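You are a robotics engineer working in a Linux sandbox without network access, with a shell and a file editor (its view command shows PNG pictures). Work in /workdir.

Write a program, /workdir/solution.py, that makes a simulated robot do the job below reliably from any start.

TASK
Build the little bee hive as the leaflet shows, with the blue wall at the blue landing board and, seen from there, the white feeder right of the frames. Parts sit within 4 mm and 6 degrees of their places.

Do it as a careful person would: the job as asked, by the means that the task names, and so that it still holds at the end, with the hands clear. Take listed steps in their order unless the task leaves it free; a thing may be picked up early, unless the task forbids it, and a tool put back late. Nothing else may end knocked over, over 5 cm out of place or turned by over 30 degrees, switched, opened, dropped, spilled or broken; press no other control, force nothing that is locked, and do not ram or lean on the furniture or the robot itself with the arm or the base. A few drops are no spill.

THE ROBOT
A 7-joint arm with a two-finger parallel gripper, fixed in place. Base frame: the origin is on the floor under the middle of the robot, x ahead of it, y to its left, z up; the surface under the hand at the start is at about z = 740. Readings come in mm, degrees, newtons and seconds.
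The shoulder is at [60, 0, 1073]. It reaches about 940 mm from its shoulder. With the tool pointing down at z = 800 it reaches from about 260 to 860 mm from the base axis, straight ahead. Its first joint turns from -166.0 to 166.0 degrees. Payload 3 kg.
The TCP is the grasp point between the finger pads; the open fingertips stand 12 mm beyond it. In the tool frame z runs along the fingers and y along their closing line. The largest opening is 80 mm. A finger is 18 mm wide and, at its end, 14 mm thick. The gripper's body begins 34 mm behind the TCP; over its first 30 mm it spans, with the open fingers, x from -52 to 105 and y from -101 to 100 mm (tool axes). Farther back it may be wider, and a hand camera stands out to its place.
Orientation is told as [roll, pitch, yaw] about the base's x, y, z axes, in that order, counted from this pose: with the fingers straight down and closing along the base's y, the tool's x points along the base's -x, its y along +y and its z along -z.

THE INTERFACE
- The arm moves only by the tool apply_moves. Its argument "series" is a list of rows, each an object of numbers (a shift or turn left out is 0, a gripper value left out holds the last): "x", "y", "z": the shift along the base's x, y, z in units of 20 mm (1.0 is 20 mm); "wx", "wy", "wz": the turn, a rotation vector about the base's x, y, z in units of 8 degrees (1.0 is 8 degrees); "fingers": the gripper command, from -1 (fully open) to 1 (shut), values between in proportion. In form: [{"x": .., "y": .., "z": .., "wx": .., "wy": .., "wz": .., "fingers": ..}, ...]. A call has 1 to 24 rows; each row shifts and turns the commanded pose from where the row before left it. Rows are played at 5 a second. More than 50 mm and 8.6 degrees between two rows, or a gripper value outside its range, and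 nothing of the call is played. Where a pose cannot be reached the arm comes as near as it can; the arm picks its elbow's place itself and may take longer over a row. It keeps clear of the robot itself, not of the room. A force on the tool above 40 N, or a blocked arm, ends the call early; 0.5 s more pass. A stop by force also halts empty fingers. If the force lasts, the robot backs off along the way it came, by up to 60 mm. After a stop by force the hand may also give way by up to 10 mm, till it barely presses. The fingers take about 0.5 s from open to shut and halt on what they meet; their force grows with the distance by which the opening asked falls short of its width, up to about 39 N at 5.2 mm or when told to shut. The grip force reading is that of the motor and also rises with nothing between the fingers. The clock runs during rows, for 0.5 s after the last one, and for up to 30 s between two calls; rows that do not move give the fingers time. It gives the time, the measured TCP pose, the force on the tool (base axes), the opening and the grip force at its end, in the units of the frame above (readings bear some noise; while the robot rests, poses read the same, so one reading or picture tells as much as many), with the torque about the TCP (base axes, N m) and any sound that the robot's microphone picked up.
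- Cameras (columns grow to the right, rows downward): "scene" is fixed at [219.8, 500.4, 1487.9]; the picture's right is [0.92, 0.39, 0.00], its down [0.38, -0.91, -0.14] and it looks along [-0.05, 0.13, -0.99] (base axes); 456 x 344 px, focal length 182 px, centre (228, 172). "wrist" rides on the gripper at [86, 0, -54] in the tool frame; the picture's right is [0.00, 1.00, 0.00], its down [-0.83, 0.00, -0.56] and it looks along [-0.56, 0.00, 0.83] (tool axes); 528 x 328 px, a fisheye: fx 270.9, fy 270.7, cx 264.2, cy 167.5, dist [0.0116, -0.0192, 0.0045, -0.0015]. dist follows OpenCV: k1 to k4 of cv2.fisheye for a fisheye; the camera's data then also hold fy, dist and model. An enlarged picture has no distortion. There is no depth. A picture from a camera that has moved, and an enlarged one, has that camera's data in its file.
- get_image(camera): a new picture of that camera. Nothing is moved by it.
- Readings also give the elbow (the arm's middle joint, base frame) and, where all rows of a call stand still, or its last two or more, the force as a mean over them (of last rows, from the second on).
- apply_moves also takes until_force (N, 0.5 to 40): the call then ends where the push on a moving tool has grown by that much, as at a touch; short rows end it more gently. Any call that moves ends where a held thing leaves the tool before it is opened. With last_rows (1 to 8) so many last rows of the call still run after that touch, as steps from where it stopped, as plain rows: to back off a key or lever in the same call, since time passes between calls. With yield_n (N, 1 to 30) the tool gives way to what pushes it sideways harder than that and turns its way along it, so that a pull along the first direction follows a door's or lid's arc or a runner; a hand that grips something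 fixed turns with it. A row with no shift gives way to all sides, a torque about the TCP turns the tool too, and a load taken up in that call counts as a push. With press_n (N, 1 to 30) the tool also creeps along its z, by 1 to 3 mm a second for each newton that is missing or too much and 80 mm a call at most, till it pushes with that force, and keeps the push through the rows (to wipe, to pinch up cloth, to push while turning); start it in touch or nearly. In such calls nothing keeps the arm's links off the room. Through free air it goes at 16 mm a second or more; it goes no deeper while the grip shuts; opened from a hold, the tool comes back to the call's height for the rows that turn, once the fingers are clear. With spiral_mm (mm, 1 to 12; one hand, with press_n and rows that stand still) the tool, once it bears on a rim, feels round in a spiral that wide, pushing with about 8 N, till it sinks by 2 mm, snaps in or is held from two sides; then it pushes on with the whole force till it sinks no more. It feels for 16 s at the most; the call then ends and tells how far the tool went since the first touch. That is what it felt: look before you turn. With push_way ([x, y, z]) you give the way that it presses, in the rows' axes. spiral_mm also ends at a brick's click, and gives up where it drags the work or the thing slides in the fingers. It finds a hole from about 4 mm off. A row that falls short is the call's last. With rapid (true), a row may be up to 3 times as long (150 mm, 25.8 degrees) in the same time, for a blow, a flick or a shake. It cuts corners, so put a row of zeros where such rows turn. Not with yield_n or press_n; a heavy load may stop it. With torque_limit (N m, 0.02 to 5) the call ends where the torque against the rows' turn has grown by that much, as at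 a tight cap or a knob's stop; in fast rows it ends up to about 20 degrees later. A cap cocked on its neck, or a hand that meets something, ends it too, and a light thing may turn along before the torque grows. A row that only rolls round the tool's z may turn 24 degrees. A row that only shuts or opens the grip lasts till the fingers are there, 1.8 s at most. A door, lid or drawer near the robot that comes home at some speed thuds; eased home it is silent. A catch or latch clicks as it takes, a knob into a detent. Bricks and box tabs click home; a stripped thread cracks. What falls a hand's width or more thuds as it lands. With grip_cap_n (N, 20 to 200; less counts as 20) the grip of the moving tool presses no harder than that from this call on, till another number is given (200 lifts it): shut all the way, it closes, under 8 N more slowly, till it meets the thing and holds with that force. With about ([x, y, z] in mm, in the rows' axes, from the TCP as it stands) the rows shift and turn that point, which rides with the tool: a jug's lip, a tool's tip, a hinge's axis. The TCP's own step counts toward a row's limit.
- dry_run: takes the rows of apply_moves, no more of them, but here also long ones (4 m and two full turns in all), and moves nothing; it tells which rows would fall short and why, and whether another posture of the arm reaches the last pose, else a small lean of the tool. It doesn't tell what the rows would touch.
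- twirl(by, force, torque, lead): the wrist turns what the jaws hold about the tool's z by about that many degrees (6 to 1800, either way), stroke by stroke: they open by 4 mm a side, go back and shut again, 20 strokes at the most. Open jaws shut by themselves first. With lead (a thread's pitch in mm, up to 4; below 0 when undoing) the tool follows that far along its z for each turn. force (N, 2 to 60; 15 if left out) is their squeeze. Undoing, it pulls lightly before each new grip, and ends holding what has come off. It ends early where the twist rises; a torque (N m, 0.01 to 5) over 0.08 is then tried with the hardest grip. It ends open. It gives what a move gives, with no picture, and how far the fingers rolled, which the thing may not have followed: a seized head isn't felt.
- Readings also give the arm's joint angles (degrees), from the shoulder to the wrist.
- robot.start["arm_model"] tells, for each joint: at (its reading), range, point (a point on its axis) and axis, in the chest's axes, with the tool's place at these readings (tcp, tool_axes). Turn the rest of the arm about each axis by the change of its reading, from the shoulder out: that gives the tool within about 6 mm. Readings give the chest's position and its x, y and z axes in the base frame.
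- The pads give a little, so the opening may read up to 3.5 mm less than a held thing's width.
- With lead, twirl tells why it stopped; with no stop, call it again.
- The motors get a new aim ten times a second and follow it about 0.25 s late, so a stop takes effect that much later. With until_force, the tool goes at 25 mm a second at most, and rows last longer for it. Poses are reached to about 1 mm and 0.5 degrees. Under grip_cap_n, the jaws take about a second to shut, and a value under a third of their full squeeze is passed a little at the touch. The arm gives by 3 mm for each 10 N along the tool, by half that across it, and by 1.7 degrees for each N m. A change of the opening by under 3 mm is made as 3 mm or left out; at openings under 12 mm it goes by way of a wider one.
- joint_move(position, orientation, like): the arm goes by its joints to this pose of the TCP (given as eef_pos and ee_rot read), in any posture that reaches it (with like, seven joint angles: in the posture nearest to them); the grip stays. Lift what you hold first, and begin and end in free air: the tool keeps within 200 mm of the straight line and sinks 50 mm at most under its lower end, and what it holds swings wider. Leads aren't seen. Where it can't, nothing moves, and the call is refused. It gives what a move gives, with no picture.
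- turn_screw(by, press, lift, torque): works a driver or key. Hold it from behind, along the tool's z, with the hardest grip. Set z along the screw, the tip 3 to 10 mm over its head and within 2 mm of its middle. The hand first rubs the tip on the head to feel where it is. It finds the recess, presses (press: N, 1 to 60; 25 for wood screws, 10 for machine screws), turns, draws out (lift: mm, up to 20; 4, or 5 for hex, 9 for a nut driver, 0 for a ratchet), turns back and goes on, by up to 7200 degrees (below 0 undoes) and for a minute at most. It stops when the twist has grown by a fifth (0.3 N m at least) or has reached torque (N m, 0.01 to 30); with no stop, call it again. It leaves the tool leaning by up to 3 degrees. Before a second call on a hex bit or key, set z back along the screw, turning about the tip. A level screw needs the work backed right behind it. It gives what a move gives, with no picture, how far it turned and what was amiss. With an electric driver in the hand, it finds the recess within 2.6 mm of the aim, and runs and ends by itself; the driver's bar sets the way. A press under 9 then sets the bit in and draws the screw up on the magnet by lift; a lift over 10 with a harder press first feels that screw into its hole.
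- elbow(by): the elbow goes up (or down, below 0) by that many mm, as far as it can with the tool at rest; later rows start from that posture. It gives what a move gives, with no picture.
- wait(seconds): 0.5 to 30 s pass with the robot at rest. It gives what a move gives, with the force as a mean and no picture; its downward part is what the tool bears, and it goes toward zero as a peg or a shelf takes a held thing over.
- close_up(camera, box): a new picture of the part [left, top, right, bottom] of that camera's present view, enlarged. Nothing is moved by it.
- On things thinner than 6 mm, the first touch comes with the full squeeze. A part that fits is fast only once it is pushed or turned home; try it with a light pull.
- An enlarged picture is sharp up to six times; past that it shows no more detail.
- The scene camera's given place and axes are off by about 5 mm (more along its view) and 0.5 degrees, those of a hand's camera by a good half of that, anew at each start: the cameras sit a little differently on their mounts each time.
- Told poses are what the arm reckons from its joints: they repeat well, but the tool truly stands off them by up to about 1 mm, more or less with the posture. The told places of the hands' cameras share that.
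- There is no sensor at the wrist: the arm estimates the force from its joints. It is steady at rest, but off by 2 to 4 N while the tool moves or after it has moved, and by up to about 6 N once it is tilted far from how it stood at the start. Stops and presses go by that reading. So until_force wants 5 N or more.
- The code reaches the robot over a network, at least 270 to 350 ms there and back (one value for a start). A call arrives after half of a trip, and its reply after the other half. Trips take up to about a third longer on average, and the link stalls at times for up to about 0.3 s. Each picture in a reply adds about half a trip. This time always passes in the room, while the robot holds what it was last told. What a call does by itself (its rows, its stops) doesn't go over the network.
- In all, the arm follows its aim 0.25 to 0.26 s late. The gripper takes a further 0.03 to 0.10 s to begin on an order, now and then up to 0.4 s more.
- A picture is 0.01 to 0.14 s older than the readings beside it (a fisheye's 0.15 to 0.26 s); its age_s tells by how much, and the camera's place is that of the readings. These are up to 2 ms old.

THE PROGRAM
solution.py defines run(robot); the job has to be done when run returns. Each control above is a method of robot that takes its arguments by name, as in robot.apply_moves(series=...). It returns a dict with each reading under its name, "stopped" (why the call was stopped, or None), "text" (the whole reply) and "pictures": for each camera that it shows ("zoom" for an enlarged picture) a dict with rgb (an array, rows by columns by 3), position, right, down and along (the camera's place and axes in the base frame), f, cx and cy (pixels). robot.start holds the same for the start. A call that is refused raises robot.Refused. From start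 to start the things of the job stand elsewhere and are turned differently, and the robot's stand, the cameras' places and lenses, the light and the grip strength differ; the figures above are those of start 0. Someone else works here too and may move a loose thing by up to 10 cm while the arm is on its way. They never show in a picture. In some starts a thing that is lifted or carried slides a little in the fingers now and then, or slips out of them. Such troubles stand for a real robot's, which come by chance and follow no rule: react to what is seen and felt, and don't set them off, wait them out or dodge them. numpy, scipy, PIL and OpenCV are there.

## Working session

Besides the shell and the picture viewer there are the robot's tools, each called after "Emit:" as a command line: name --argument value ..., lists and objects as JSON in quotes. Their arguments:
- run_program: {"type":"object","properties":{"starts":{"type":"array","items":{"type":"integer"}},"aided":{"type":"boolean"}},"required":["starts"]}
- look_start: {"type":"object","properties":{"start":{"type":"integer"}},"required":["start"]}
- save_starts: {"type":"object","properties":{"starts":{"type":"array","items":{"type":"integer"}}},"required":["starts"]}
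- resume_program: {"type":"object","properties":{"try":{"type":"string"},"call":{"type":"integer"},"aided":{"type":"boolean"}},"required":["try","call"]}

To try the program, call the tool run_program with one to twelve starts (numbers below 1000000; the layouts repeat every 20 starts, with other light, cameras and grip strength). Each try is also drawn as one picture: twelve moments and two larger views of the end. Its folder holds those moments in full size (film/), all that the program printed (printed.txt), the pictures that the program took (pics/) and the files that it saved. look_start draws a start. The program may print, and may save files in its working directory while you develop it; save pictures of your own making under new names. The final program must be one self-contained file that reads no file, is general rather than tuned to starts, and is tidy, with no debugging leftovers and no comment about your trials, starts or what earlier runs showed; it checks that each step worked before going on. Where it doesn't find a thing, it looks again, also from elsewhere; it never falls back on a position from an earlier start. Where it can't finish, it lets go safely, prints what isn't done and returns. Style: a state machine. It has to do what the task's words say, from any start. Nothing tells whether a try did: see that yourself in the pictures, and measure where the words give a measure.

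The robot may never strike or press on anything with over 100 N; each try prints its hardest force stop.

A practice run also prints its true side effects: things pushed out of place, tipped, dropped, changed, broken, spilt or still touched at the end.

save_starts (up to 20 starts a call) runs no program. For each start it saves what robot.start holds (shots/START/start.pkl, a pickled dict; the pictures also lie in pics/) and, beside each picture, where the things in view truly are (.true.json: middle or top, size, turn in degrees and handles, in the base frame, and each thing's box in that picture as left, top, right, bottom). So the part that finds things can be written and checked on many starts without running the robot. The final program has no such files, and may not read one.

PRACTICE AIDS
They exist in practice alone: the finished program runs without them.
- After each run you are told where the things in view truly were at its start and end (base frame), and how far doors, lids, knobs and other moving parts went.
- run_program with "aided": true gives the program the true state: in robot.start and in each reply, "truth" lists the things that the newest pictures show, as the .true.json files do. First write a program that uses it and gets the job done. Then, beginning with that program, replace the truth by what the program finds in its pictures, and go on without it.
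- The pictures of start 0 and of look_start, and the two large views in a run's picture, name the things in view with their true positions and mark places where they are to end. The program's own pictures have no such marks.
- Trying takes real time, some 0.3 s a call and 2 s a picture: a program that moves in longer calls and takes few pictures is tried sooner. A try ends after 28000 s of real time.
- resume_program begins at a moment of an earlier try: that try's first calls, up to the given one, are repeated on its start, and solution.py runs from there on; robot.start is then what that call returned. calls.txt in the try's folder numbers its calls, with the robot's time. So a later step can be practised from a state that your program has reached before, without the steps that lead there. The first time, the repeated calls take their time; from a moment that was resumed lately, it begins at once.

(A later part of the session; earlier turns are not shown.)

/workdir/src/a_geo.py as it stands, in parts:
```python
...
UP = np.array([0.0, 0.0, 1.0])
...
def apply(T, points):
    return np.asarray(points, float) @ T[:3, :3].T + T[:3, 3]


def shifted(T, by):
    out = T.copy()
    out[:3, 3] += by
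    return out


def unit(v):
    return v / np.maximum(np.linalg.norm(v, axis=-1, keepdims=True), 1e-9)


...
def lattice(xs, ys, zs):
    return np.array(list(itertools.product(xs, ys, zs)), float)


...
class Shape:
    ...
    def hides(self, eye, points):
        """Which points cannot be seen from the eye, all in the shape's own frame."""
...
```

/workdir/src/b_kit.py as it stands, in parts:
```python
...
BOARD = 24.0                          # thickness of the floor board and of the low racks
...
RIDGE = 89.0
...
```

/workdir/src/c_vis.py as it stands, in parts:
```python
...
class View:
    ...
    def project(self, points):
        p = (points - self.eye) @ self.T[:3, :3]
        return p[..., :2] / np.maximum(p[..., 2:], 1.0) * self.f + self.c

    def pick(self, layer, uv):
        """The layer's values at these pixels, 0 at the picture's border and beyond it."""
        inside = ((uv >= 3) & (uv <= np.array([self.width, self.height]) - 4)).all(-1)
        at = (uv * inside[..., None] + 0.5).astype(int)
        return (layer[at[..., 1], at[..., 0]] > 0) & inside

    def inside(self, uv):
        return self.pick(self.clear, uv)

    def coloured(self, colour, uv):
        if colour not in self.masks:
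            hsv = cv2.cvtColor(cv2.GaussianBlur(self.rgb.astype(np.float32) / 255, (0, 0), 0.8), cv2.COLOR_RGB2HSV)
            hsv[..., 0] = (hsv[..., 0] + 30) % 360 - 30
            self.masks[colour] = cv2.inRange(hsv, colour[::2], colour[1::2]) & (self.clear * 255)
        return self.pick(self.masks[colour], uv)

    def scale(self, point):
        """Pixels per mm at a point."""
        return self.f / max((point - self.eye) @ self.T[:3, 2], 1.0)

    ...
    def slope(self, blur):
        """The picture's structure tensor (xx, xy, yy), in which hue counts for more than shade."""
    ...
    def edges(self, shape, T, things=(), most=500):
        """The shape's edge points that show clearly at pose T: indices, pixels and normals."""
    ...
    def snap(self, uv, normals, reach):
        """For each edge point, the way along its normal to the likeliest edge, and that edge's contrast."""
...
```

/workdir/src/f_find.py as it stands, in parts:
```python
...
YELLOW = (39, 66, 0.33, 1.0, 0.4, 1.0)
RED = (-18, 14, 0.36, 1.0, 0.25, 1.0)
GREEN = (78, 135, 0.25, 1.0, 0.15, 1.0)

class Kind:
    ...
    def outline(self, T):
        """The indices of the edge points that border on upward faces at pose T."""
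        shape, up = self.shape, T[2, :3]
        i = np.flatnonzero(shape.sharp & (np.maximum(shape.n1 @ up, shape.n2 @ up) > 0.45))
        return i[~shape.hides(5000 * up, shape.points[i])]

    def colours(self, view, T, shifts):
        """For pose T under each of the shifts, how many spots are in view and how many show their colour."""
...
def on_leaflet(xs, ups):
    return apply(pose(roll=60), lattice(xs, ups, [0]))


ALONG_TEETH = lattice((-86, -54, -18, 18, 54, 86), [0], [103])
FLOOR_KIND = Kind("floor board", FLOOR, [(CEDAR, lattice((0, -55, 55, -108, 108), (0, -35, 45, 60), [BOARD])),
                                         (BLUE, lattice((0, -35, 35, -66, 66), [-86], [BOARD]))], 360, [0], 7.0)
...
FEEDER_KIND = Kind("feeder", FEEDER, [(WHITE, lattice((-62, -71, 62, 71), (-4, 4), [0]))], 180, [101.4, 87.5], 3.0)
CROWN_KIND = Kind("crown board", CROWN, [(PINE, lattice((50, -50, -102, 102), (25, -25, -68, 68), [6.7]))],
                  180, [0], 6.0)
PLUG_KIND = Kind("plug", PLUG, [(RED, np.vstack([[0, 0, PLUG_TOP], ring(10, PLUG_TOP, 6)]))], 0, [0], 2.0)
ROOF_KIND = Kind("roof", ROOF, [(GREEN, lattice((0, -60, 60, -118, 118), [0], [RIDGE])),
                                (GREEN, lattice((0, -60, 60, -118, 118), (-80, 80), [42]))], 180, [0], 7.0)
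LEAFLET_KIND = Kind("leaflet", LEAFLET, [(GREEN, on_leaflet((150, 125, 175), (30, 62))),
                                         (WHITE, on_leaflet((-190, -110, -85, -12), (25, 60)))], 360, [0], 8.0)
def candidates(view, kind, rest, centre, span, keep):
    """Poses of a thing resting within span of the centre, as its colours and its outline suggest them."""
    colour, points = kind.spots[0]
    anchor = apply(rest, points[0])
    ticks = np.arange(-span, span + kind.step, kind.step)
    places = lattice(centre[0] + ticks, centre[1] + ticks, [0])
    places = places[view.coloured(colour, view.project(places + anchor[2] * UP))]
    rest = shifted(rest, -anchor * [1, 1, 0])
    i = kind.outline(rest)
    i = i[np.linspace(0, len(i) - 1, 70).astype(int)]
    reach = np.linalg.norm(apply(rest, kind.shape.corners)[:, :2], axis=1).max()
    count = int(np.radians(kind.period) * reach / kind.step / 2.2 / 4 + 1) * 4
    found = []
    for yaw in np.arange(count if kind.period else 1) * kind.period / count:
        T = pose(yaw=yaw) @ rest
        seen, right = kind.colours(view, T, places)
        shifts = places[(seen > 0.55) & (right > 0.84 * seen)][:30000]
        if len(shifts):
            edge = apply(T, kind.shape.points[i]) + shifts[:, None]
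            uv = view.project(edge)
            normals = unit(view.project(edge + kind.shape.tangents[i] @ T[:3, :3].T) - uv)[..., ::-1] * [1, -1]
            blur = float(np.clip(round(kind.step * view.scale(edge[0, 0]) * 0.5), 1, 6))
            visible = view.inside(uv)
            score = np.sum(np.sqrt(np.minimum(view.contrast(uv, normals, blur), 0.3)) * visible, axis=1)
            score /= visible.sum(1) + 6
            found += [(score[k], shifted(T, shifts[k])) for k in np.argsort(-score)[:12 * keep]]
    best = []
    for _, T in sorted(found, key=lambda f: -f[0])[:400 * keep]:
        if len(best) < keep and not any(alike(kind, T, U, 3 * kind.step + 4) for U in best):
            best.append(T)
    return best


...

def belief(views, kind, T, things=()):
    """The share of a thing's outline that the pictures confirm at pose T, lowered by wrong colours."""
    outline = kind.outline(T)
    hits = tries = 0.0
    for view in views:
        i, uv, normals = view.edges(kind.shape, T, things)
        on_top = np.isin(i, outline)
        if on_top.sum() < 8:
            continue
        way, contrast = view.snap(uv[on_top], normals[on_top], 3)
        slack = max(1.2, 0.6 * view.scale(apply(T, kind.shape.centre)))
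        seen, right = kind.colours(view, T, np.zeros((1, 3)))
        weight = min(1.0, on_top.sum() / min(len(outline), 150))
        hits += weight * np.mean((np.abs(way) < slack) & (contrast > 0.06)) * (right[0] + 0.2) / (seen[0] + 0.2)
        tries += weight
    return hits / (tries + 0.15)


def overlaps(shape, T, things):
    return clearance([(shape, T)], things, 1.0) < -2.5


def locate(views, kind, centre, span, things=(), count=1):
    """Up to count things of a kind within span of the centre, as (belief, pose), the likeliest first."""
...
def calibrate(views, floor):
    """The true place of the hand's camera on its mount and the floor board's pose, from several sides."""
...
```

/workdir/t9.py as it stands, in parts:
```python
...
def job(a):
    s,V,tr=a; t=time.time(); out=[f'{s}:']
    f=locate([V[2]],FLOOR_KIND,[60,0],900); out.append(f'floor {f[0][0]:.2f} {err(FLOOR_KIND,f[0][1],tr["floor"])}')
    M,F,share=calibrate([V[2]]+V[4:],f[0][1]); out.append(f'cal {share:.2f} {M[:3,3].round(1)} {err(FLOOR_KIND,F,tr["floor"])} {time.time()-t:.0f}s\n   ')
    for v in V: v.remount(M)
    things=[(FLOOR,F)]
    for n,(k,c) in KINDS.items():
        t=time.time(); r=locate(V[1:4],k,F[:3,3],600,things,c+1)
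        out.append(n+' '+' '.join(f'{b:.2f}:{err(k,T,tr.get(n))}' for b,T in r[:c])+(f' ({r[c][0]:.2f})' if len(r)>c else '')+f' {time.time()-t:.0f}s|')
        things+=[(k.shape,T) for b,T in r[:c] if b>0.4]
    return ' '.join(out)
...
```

View /workdir/pics/m.png

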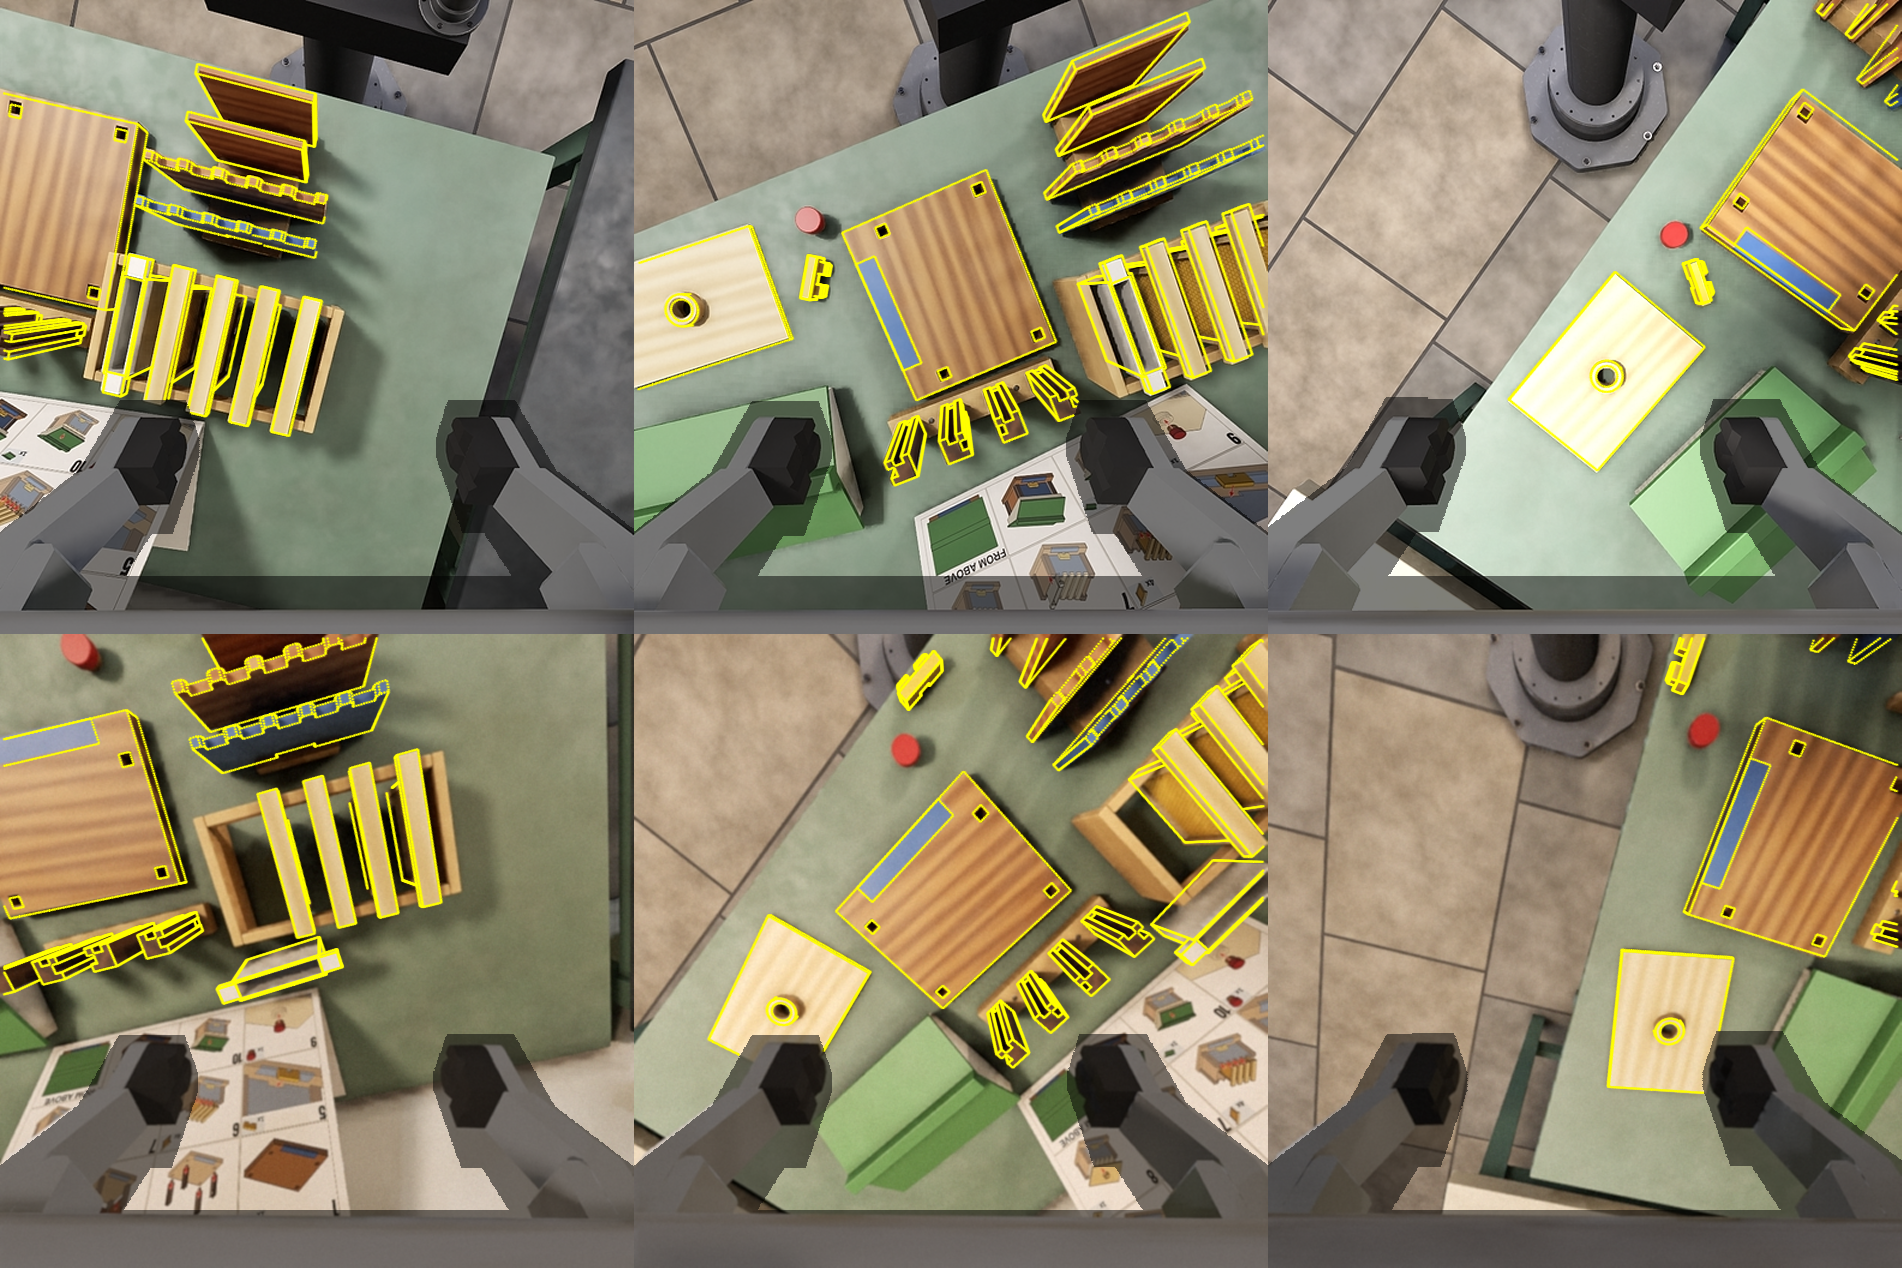

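```bash
cd /workdir && python3 - <<'EOF'
s=open('src/f_find.py').read()
a=s.index('def belief'); b=s.index('def overlaps')
s=s[:a]+'''def belief(views, kind, T, things=()):
    """How well the pictures confirm a thing at pose T, 0 to 1: its outline, both ways, and its colours."""
    outline = kind.outline(T)
    local = kind.shape.tangents
    lengthwise = np.abs(local[:, np.argmax(np.abs(local[outline]).sum(0))]) > 0.7
    hits, tries = np.zeros((2, 2))
    for view in views:
        i, uv, normals = view.edges(kind.shape, T, things, most=1500)
        on_top = np.isin(i, outline)
        if on_top.sum() < 8:
            continue
        slack = max(1.4, 0.6 * view.scale(apply(T, kind.shape.centre)))
        way, contrast = view.snap(uv[on_top], normals[on_top], int(2.5 * slack))
        seen, right = kind.colours(view, T, np.zeros((1, 3)))
        found = ((np.abs(way) < slack) & (contrast > 0.06)) * (right[0] + 0.2) / (seen[0] + 0.2)
        for k in (0, 1):
            chosen, total = lengthwise[i[on_top]] == k, np.sum(lengthwise[outline] == k)
            hits[k] += found[chosen].sum() / total
            tries[k] += chosen.sum() / total
    return float(np.sqrt(np.prod(hits / (tries + 0.12 * len(views) ** 0.5))))


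'''+s[b:]
s=s.replace('''    places = places[view.coloured(colour, view.project(places + anchor[2] * UP))]
''','''    uv = view.project(places + anchor[2] * UP)
    border = np.ones((int(24 * view.scale(np.r_[centre[:2], anchor[2]]).clip(0.8, 4)),) * 2, np.uint8)
    edged = cv2.dilate((view.slope(1.0)[..., ::2].sum(2) > 0.015).astype(np.uint8), border)
    places = places[view.coloured(colour, uv) & view.pick(edged, uv)]
''').replace("view.scale(np.r_[centre[:2], anchor[2]]).clip(0.8, 4)","view.f / (view.eye[2] - anchor[2])")
s=s.replace("lattice((0, -55, 55, -108, 108), (0, -35, 45, 60), [BOARD])","lattice((108, -108, -55, 0, 55), (0, -35, 45, 60), [BOARD])")
s=s.replace("lattice((50, -50, -102, 102), (25, -25, -68, 68), [6.7])","lattice((102, -102, -50, 50), (25, -25, -68, 68), [6.7])")
s=s.replace("(GREEN, lattice((0, -60, 60, -118, 118), [0], [RIDGE])),\n                                (GREEN, lattice((0, -60, 60, -118, 118), (-80, 80), [42]))","(GREEN, lattice((0, -60, 60, -118, 118), (-88, 88), [39])),\n                                (GREEN, lattice((0, -60, 60, -118, 118), [0], [RIDGE]))")
s=s.replace("on_leaflet((150, 125, 175), (30, 62))","on_leaflet((125, 150, 175), (30, 62))")
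s=s.replace("GREEN = (78, 135, 0.25","GREEN = (78, 140, 0.22").replace("RED = (-18, 14, 0.36","RED = (-18, 14, 0.27")
s=s.replace('''        shifts = places[(seen > 0.55) & (right > 0.84 * seen)][:30000]
        if len(shifts):
            edge = apply(T, kind.shape.points[i]) + shifts[:, None]
            uv = view.project(edge)
            normals = unit(view.project(edge + kind.shape.tangents[i] @ T[:3, :3].T) - uv)[..., ::-1] * [1, -1]
            blur = float(np.clip(round(kind.step * view.scale(edge[0, 0]) * 0.5), 1, 6))
            visible = view.inside(uv)
            score = np.sum(np.sqrt(np.minimum(view.contrast(uv, normals, blur), 0.3)) * visible, axis=1)
            score /= visible.sum(1) + 6
            found += [(score[k], shifted(T, shifts[k])) for k in np.argsort(-score)[:12 * keep]]
''','''        shifts = places[(seen > 0.5) & (right > 0.84 * seen)][:30000]
        for chosen, most in ((i[::7], 400), (i, 12 * keep)):
            if len(shifts):
                edge = apply(T, kind.shape.points[chosen]) + shifts[:, None]
                uv = view.project(edge)
                along = unit(view.project(edge + kind.shape.tangents[chosen] @ T[:3, :3].T) - uv)
                contrast = view.contrast(uv, along[..., ::-1] * [1, -1], blur)
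                visible = view.inside(uv)
                score = np.sum(np.sqrt(np.minimum(contrast, 0.3)) * visible, 1) / (visible.sum(1) + len(chosen) / 10)
                order = np.argsort(-score)[:most]
                shifts, score = shifts[order], score[order]
        found += [(score[k], shifted(T, shift)) for k, shift in enumerate(shifts)]
''')
s=s.replace('''    border = np.ones((int(24 * view.f / (view.eye[2] - anchor[2])),) * 2, np.uint8)
''','''    scale = view.f / (view.eye[2] - anchor[2])
    blur = float(np.clip(round(kind.step * scale * 0.5), 1, 6))
    border = np.ones((int(24 * scale),) * 2, np.uint8)
''')
s=s.replace('''    i = kind.outline(rest)
    i = i[np.linspace(0, len(i) - 1, 70).astype(int)]
''','''    i = np.concatenate([part[np.linspace(0, len(part) - 1, n).astype(int)]
                        for part, n in zip(kind.outline(rest), (45, 25))])
''')
s=s.replace('''        """The indices of the edge points that border on upward faces at pose T."""
        shape, up = self.shape, T[2, :3]
        i = np.flatnonzero(shape.sharp & (np.maximum(shape.n1 @ up, shape.n2 @ up) > 0.45))
        return i[~shape.hides(5000 * up, shape.points[i])]
''','''        """The indices of the edge points that border on upward faces at pose T: lengthwise ones, and the others."""
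        shape, up = self.shape, T[2, :3]
        i = np.flatnonzero(shape.sharp & (np.maximum(shape.n1 @ up, shape.n2 @ up) > 0.45))
        i = i[~shape.hides(5000 * up, shape.points[i])]
        along = np.abs(shape.tangents[i])
        lengthwise = along[:, along.sum(0).argmax()] > 0.7
        return i[lengthwise], i[~lengthwise]
''')
s=s.replace('''    local = kind.shape.tangents
    lengthwise = np.abs(local[:, np.argmax(np.abs(local[outline]).sum(0))]) > 0.7
''','').replace("on_top = np.isin(i, outline)","on_top = np.isin(i, np.concatenate(outline))")
s=s.replace('''        for k in (0, 1):
            chosen, total = lengthwise[i[on_top]] == k, np.sum(lengthwise[outline] == k)
            hits[k] += found[chosen].sum() / total
            tries[k] += chosen.sum() / total
''','''        for k, part in enumerate(outline):
            chosen = np.isin(i[on_top], part)
            hits[k] += found[chosen].sum() / len(part)
            tries[k] += chosen.sum() / len(part)
''')
open('src/f_find.py','w').write(s)
s=open('t9.py').read()
s=s.replace("calibrate([V[2]]+V[4:],","calibrate(V[1:],")
open('t9.py','w').write(s)
EOF
export OMP_NUM_THREADS=1 OPENBLAS_NUM_THREADS=1; time python3 t9.py "(0,5,22,35,26,31,33,39)"
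```

```text
0: floor 0.89 2.6/0 cal 0.91 [ 0.5 -0.9  1. ] 1.7/0 1s
    leaflet 0.51:[229. 803.]6 (0.10) 1s| roof  0s| crown 0.56:4.9/0 (0.45) 2s| blue 0.72:0.5/-0 (0.59) 1s| back 0.75:0.7/-0 (0.59) 3s| end 0.44:233.7/-90 0.43:2.1/-0 (0.39) 2s| feeder 0.71:1.2/-0 (0.37) 10s| frame 0.88:1.4/0 0.87:1.0/0 0.83:0.7/-0 0.82:1.2/-0 (0.53) 2s| post 0.82:0.9/1 0.78:0.9/-0 0.78:0.8/0 0.70:1.0/1 (0.70) 3s| block 0.78:1.6/0 (0.46) 1s| plug 0.78:[409. 396.]0 (0.77) 1s|
5: floor 0.89 1.0/1 cal 0.97 [-0.9 -2.2 -1.6] 0.8/0 1s
    leaflet 0.46:[329. 783.]0 (0.22) 1s| roof 0.40:[639. 623.]174 0s| crown 0.83:1.5/1 (0.47) 4s| blue 0.71:1.3/0 (0.58) 1s| back 0.74:0.8/0 (0.60) 4s| end 0.60:1.0/1 0.43:262.8/-90 (0.43) 3s| feeder 0.68:1.9/0 (0.31) 9s| frame 0.82:1.4/0 0.78:1.2/0 0.77:1.1/-0 0.67:1.5/0 (0.58) 5s| post 0.82:1.3/-0 0.74:1.8/-1 0.71:1.4/0 0.70:2.1/-1 (0.66) 5s| block 0.78:0.5/-1 (0.48) 1s| plug 0.82:[452. 281.]0 (0.81) 1s|
22: floor 0.89 3.4/-0 cal 0.83 [ 0.3 -1.5 -1.8] 0.2/0 1s
    leaflet 0.66:[238. 816.]0 (0.28) 1s| roof 0.42:[625. 702.]-0 (0.00) 0s| crown 0.83:1.6/0 (0.43) 3s| blue 0.53:0.7/0 (0.20) 1s| back 0.55:1.6/-0 (0.45) 3s| end 0.55:2.0/1 0.53:1.8/-2 (0.53) 2s| feeder 0.66:1.7/-0 (0.33) 10s| frame 0.70:2.0/-0 0.70:0.9/0 0.67:1.0/0 0.65:0.5/1 (0.45) 3s| post 0.81:0.7/-0 0.79:0.7/-0 0.79:0.7/-0 0.78:0.9/-1 (0.75) 4s| block 0.71:0.4/0 (0.46) 1s| plug 0.84:[475. 345.]-0 (0.84) 1s|
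26: floor 0.89 2.2/-0 cal 0.98 [ 0.1 -1.5 -0.9] 0.9/-0 1s
    leaflet 0.42:[681. 639.]-45 (0.14) 1s| roof 0.71:[836. 313.]42 (0.04) 0s| crown 0.48:3.1/0 (0.32) 1s| blue 0.75:0.7/-0 (0.60) 1s| back 0.73:0.3/-0 (0.60) 4s| end 0.68:0.7/0 0.63:0.2/0 (0.56) 3s| feeder 0.74:0.5/0 (0.22) 4s| frame 0.85:0.6/0 0.80:0.3/-0 0.73:0.3/0 0.69:4.6/0 (0.56) 2s| post 0.85:0.4/-0 0.80:0.4/-0 0.80:0.5/1 0.70:0.1/0 (0.66) 8s| block 0.83:0.6/0 (0.83) 1s| plug 0.75:[440. 213.]0 (0.73) 1s|
31: floor 0.89 1.7/-0 cal 0.97 [-1.2  0.2  2.8] 0.3/-0 1s
    leaflet 0.60:[833. 400.]-46 (0.21) 1s| roof 0.83:[953.  87.]130 0s| crown 0.85:2.0/0 (0.40) 2s| blue 0.77:1.8/-0 (0.57) 1s| back 0.62:1.1/-0 (0.49) 3s| end 0.73:1.6/-0 0.51:2.1/-0 (0.45) 2s| feeder 0.60:0.4/0 (0.34) 11s| frame 0.83:0.2/-0 0.81:0.3/-0 0.81:0.7/-0 0.78:0.5/-0 (0.58) 3s| post 0.81:0.3/0 0.80:0.5/-0 0.80:0.6/-0 0.78:0.8/-0 (0.72) 3s| block 0.78:1.5/-1 (0.34) 1s| plug 0.73:[506.  80.]0 1s|
33: floor 0.89 3.6/-0 cal 0.89 [-3.   0.1  0.5] 0.8/0 1s
    leaflet 0.60:[ 721. -381.]-91 (0.17) 1s| roof 0.81:[ 559. -736.]85 (0.39) 0s| crown 0.84:1.1/0 (0.49) 2s| blue 0.77:0.8/0 (0.29) 1s| back 0.34:33.7/0 (0.24) 3s| end 0.62:57.5/0 0.53:229.9/90 (0.43) 2s| feeder 0.74:0.6/0 (0.36) 13s| frame 0.80:0.6/0 0.79:0.4/-0 0.72:0.5/-0 0.67:1.1/0 (0.61) 3s| post 0.83:0.4/-0 0.78:0.8/1 0.76:0.9/1 0.74:0.5/-1 (0.66) 5s| block 0.75:0.6/0 (0.43) 2s| plug 0.68:[ 290. -413.]0 1s|
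35: floor 0.88 1.6/-1 cal 0.94 [ 0.9  0.8 -3.4] 0.7/-0 1s
    leaflet 0.58:[ 732. -380.]-90 (0.15) 1s| roof 0.81:[ 608. -693.]87 (0.00) 1s| crown 0.80:0.5/-0 (0.28) 4s| blue 0.71:0.3/0 (0.39) 1s| back 0.60:35.7/-0 (0.48) 4s| end 0.40:248.2/89 0.36:245.4/90 (0.27) 3s| feeder 0.63:0.7/-1 (0.30) 10s| frame 0.76:0.4/0 0.69:1.2/-1 0.62:0.6/0 0.58:0.5/-0 (0.52) 5s| post 0.87:0.4/2 0.83:0.6/1 0.79:0.5/-1 0.75:0.9/5 (0.66) 7s| block 0.67:0.5/-0 (0.36) 1s| plug 0.72:[ 277. -324.]0 1s|
39: floor 0.89 2.6/1 cal 0.98 [-0.1 -1.9 -0.4] 0.6/0 1s
    leaflet 0.57:[240. 740.]11 (0.10) 2s| roof 0.84:[609. 593.]2 (0.04) 0s| crown 0.86:0.7/-0 (0.38) 4s| blue 0.77:0.2/-0 (0.76) 1s| back 0.66:0.4/0 (0.66) 5s| end 0.82:0.9/-0 0.60:0.3/-0 (0.32) 3s| feeder 0.71:0.6/-0 (0.33) 12s| frame 0.89:0.8/0 0.85:0.7/-0 0.71:1.1/0 0.62:1.4/-0 (0.55) 5s| post 0.87:0.4/1 0.84:0.4/1 0.83:0.5/0 0.72:0.2/0 (0.68) 5s| block 0.80:0.8/1 (0.37) 2s| plug 0.80:[412. 298.]-0 (0.79) 1s|
real	2m19.385s
user	4m18.345s
sys	0m3.220s
```

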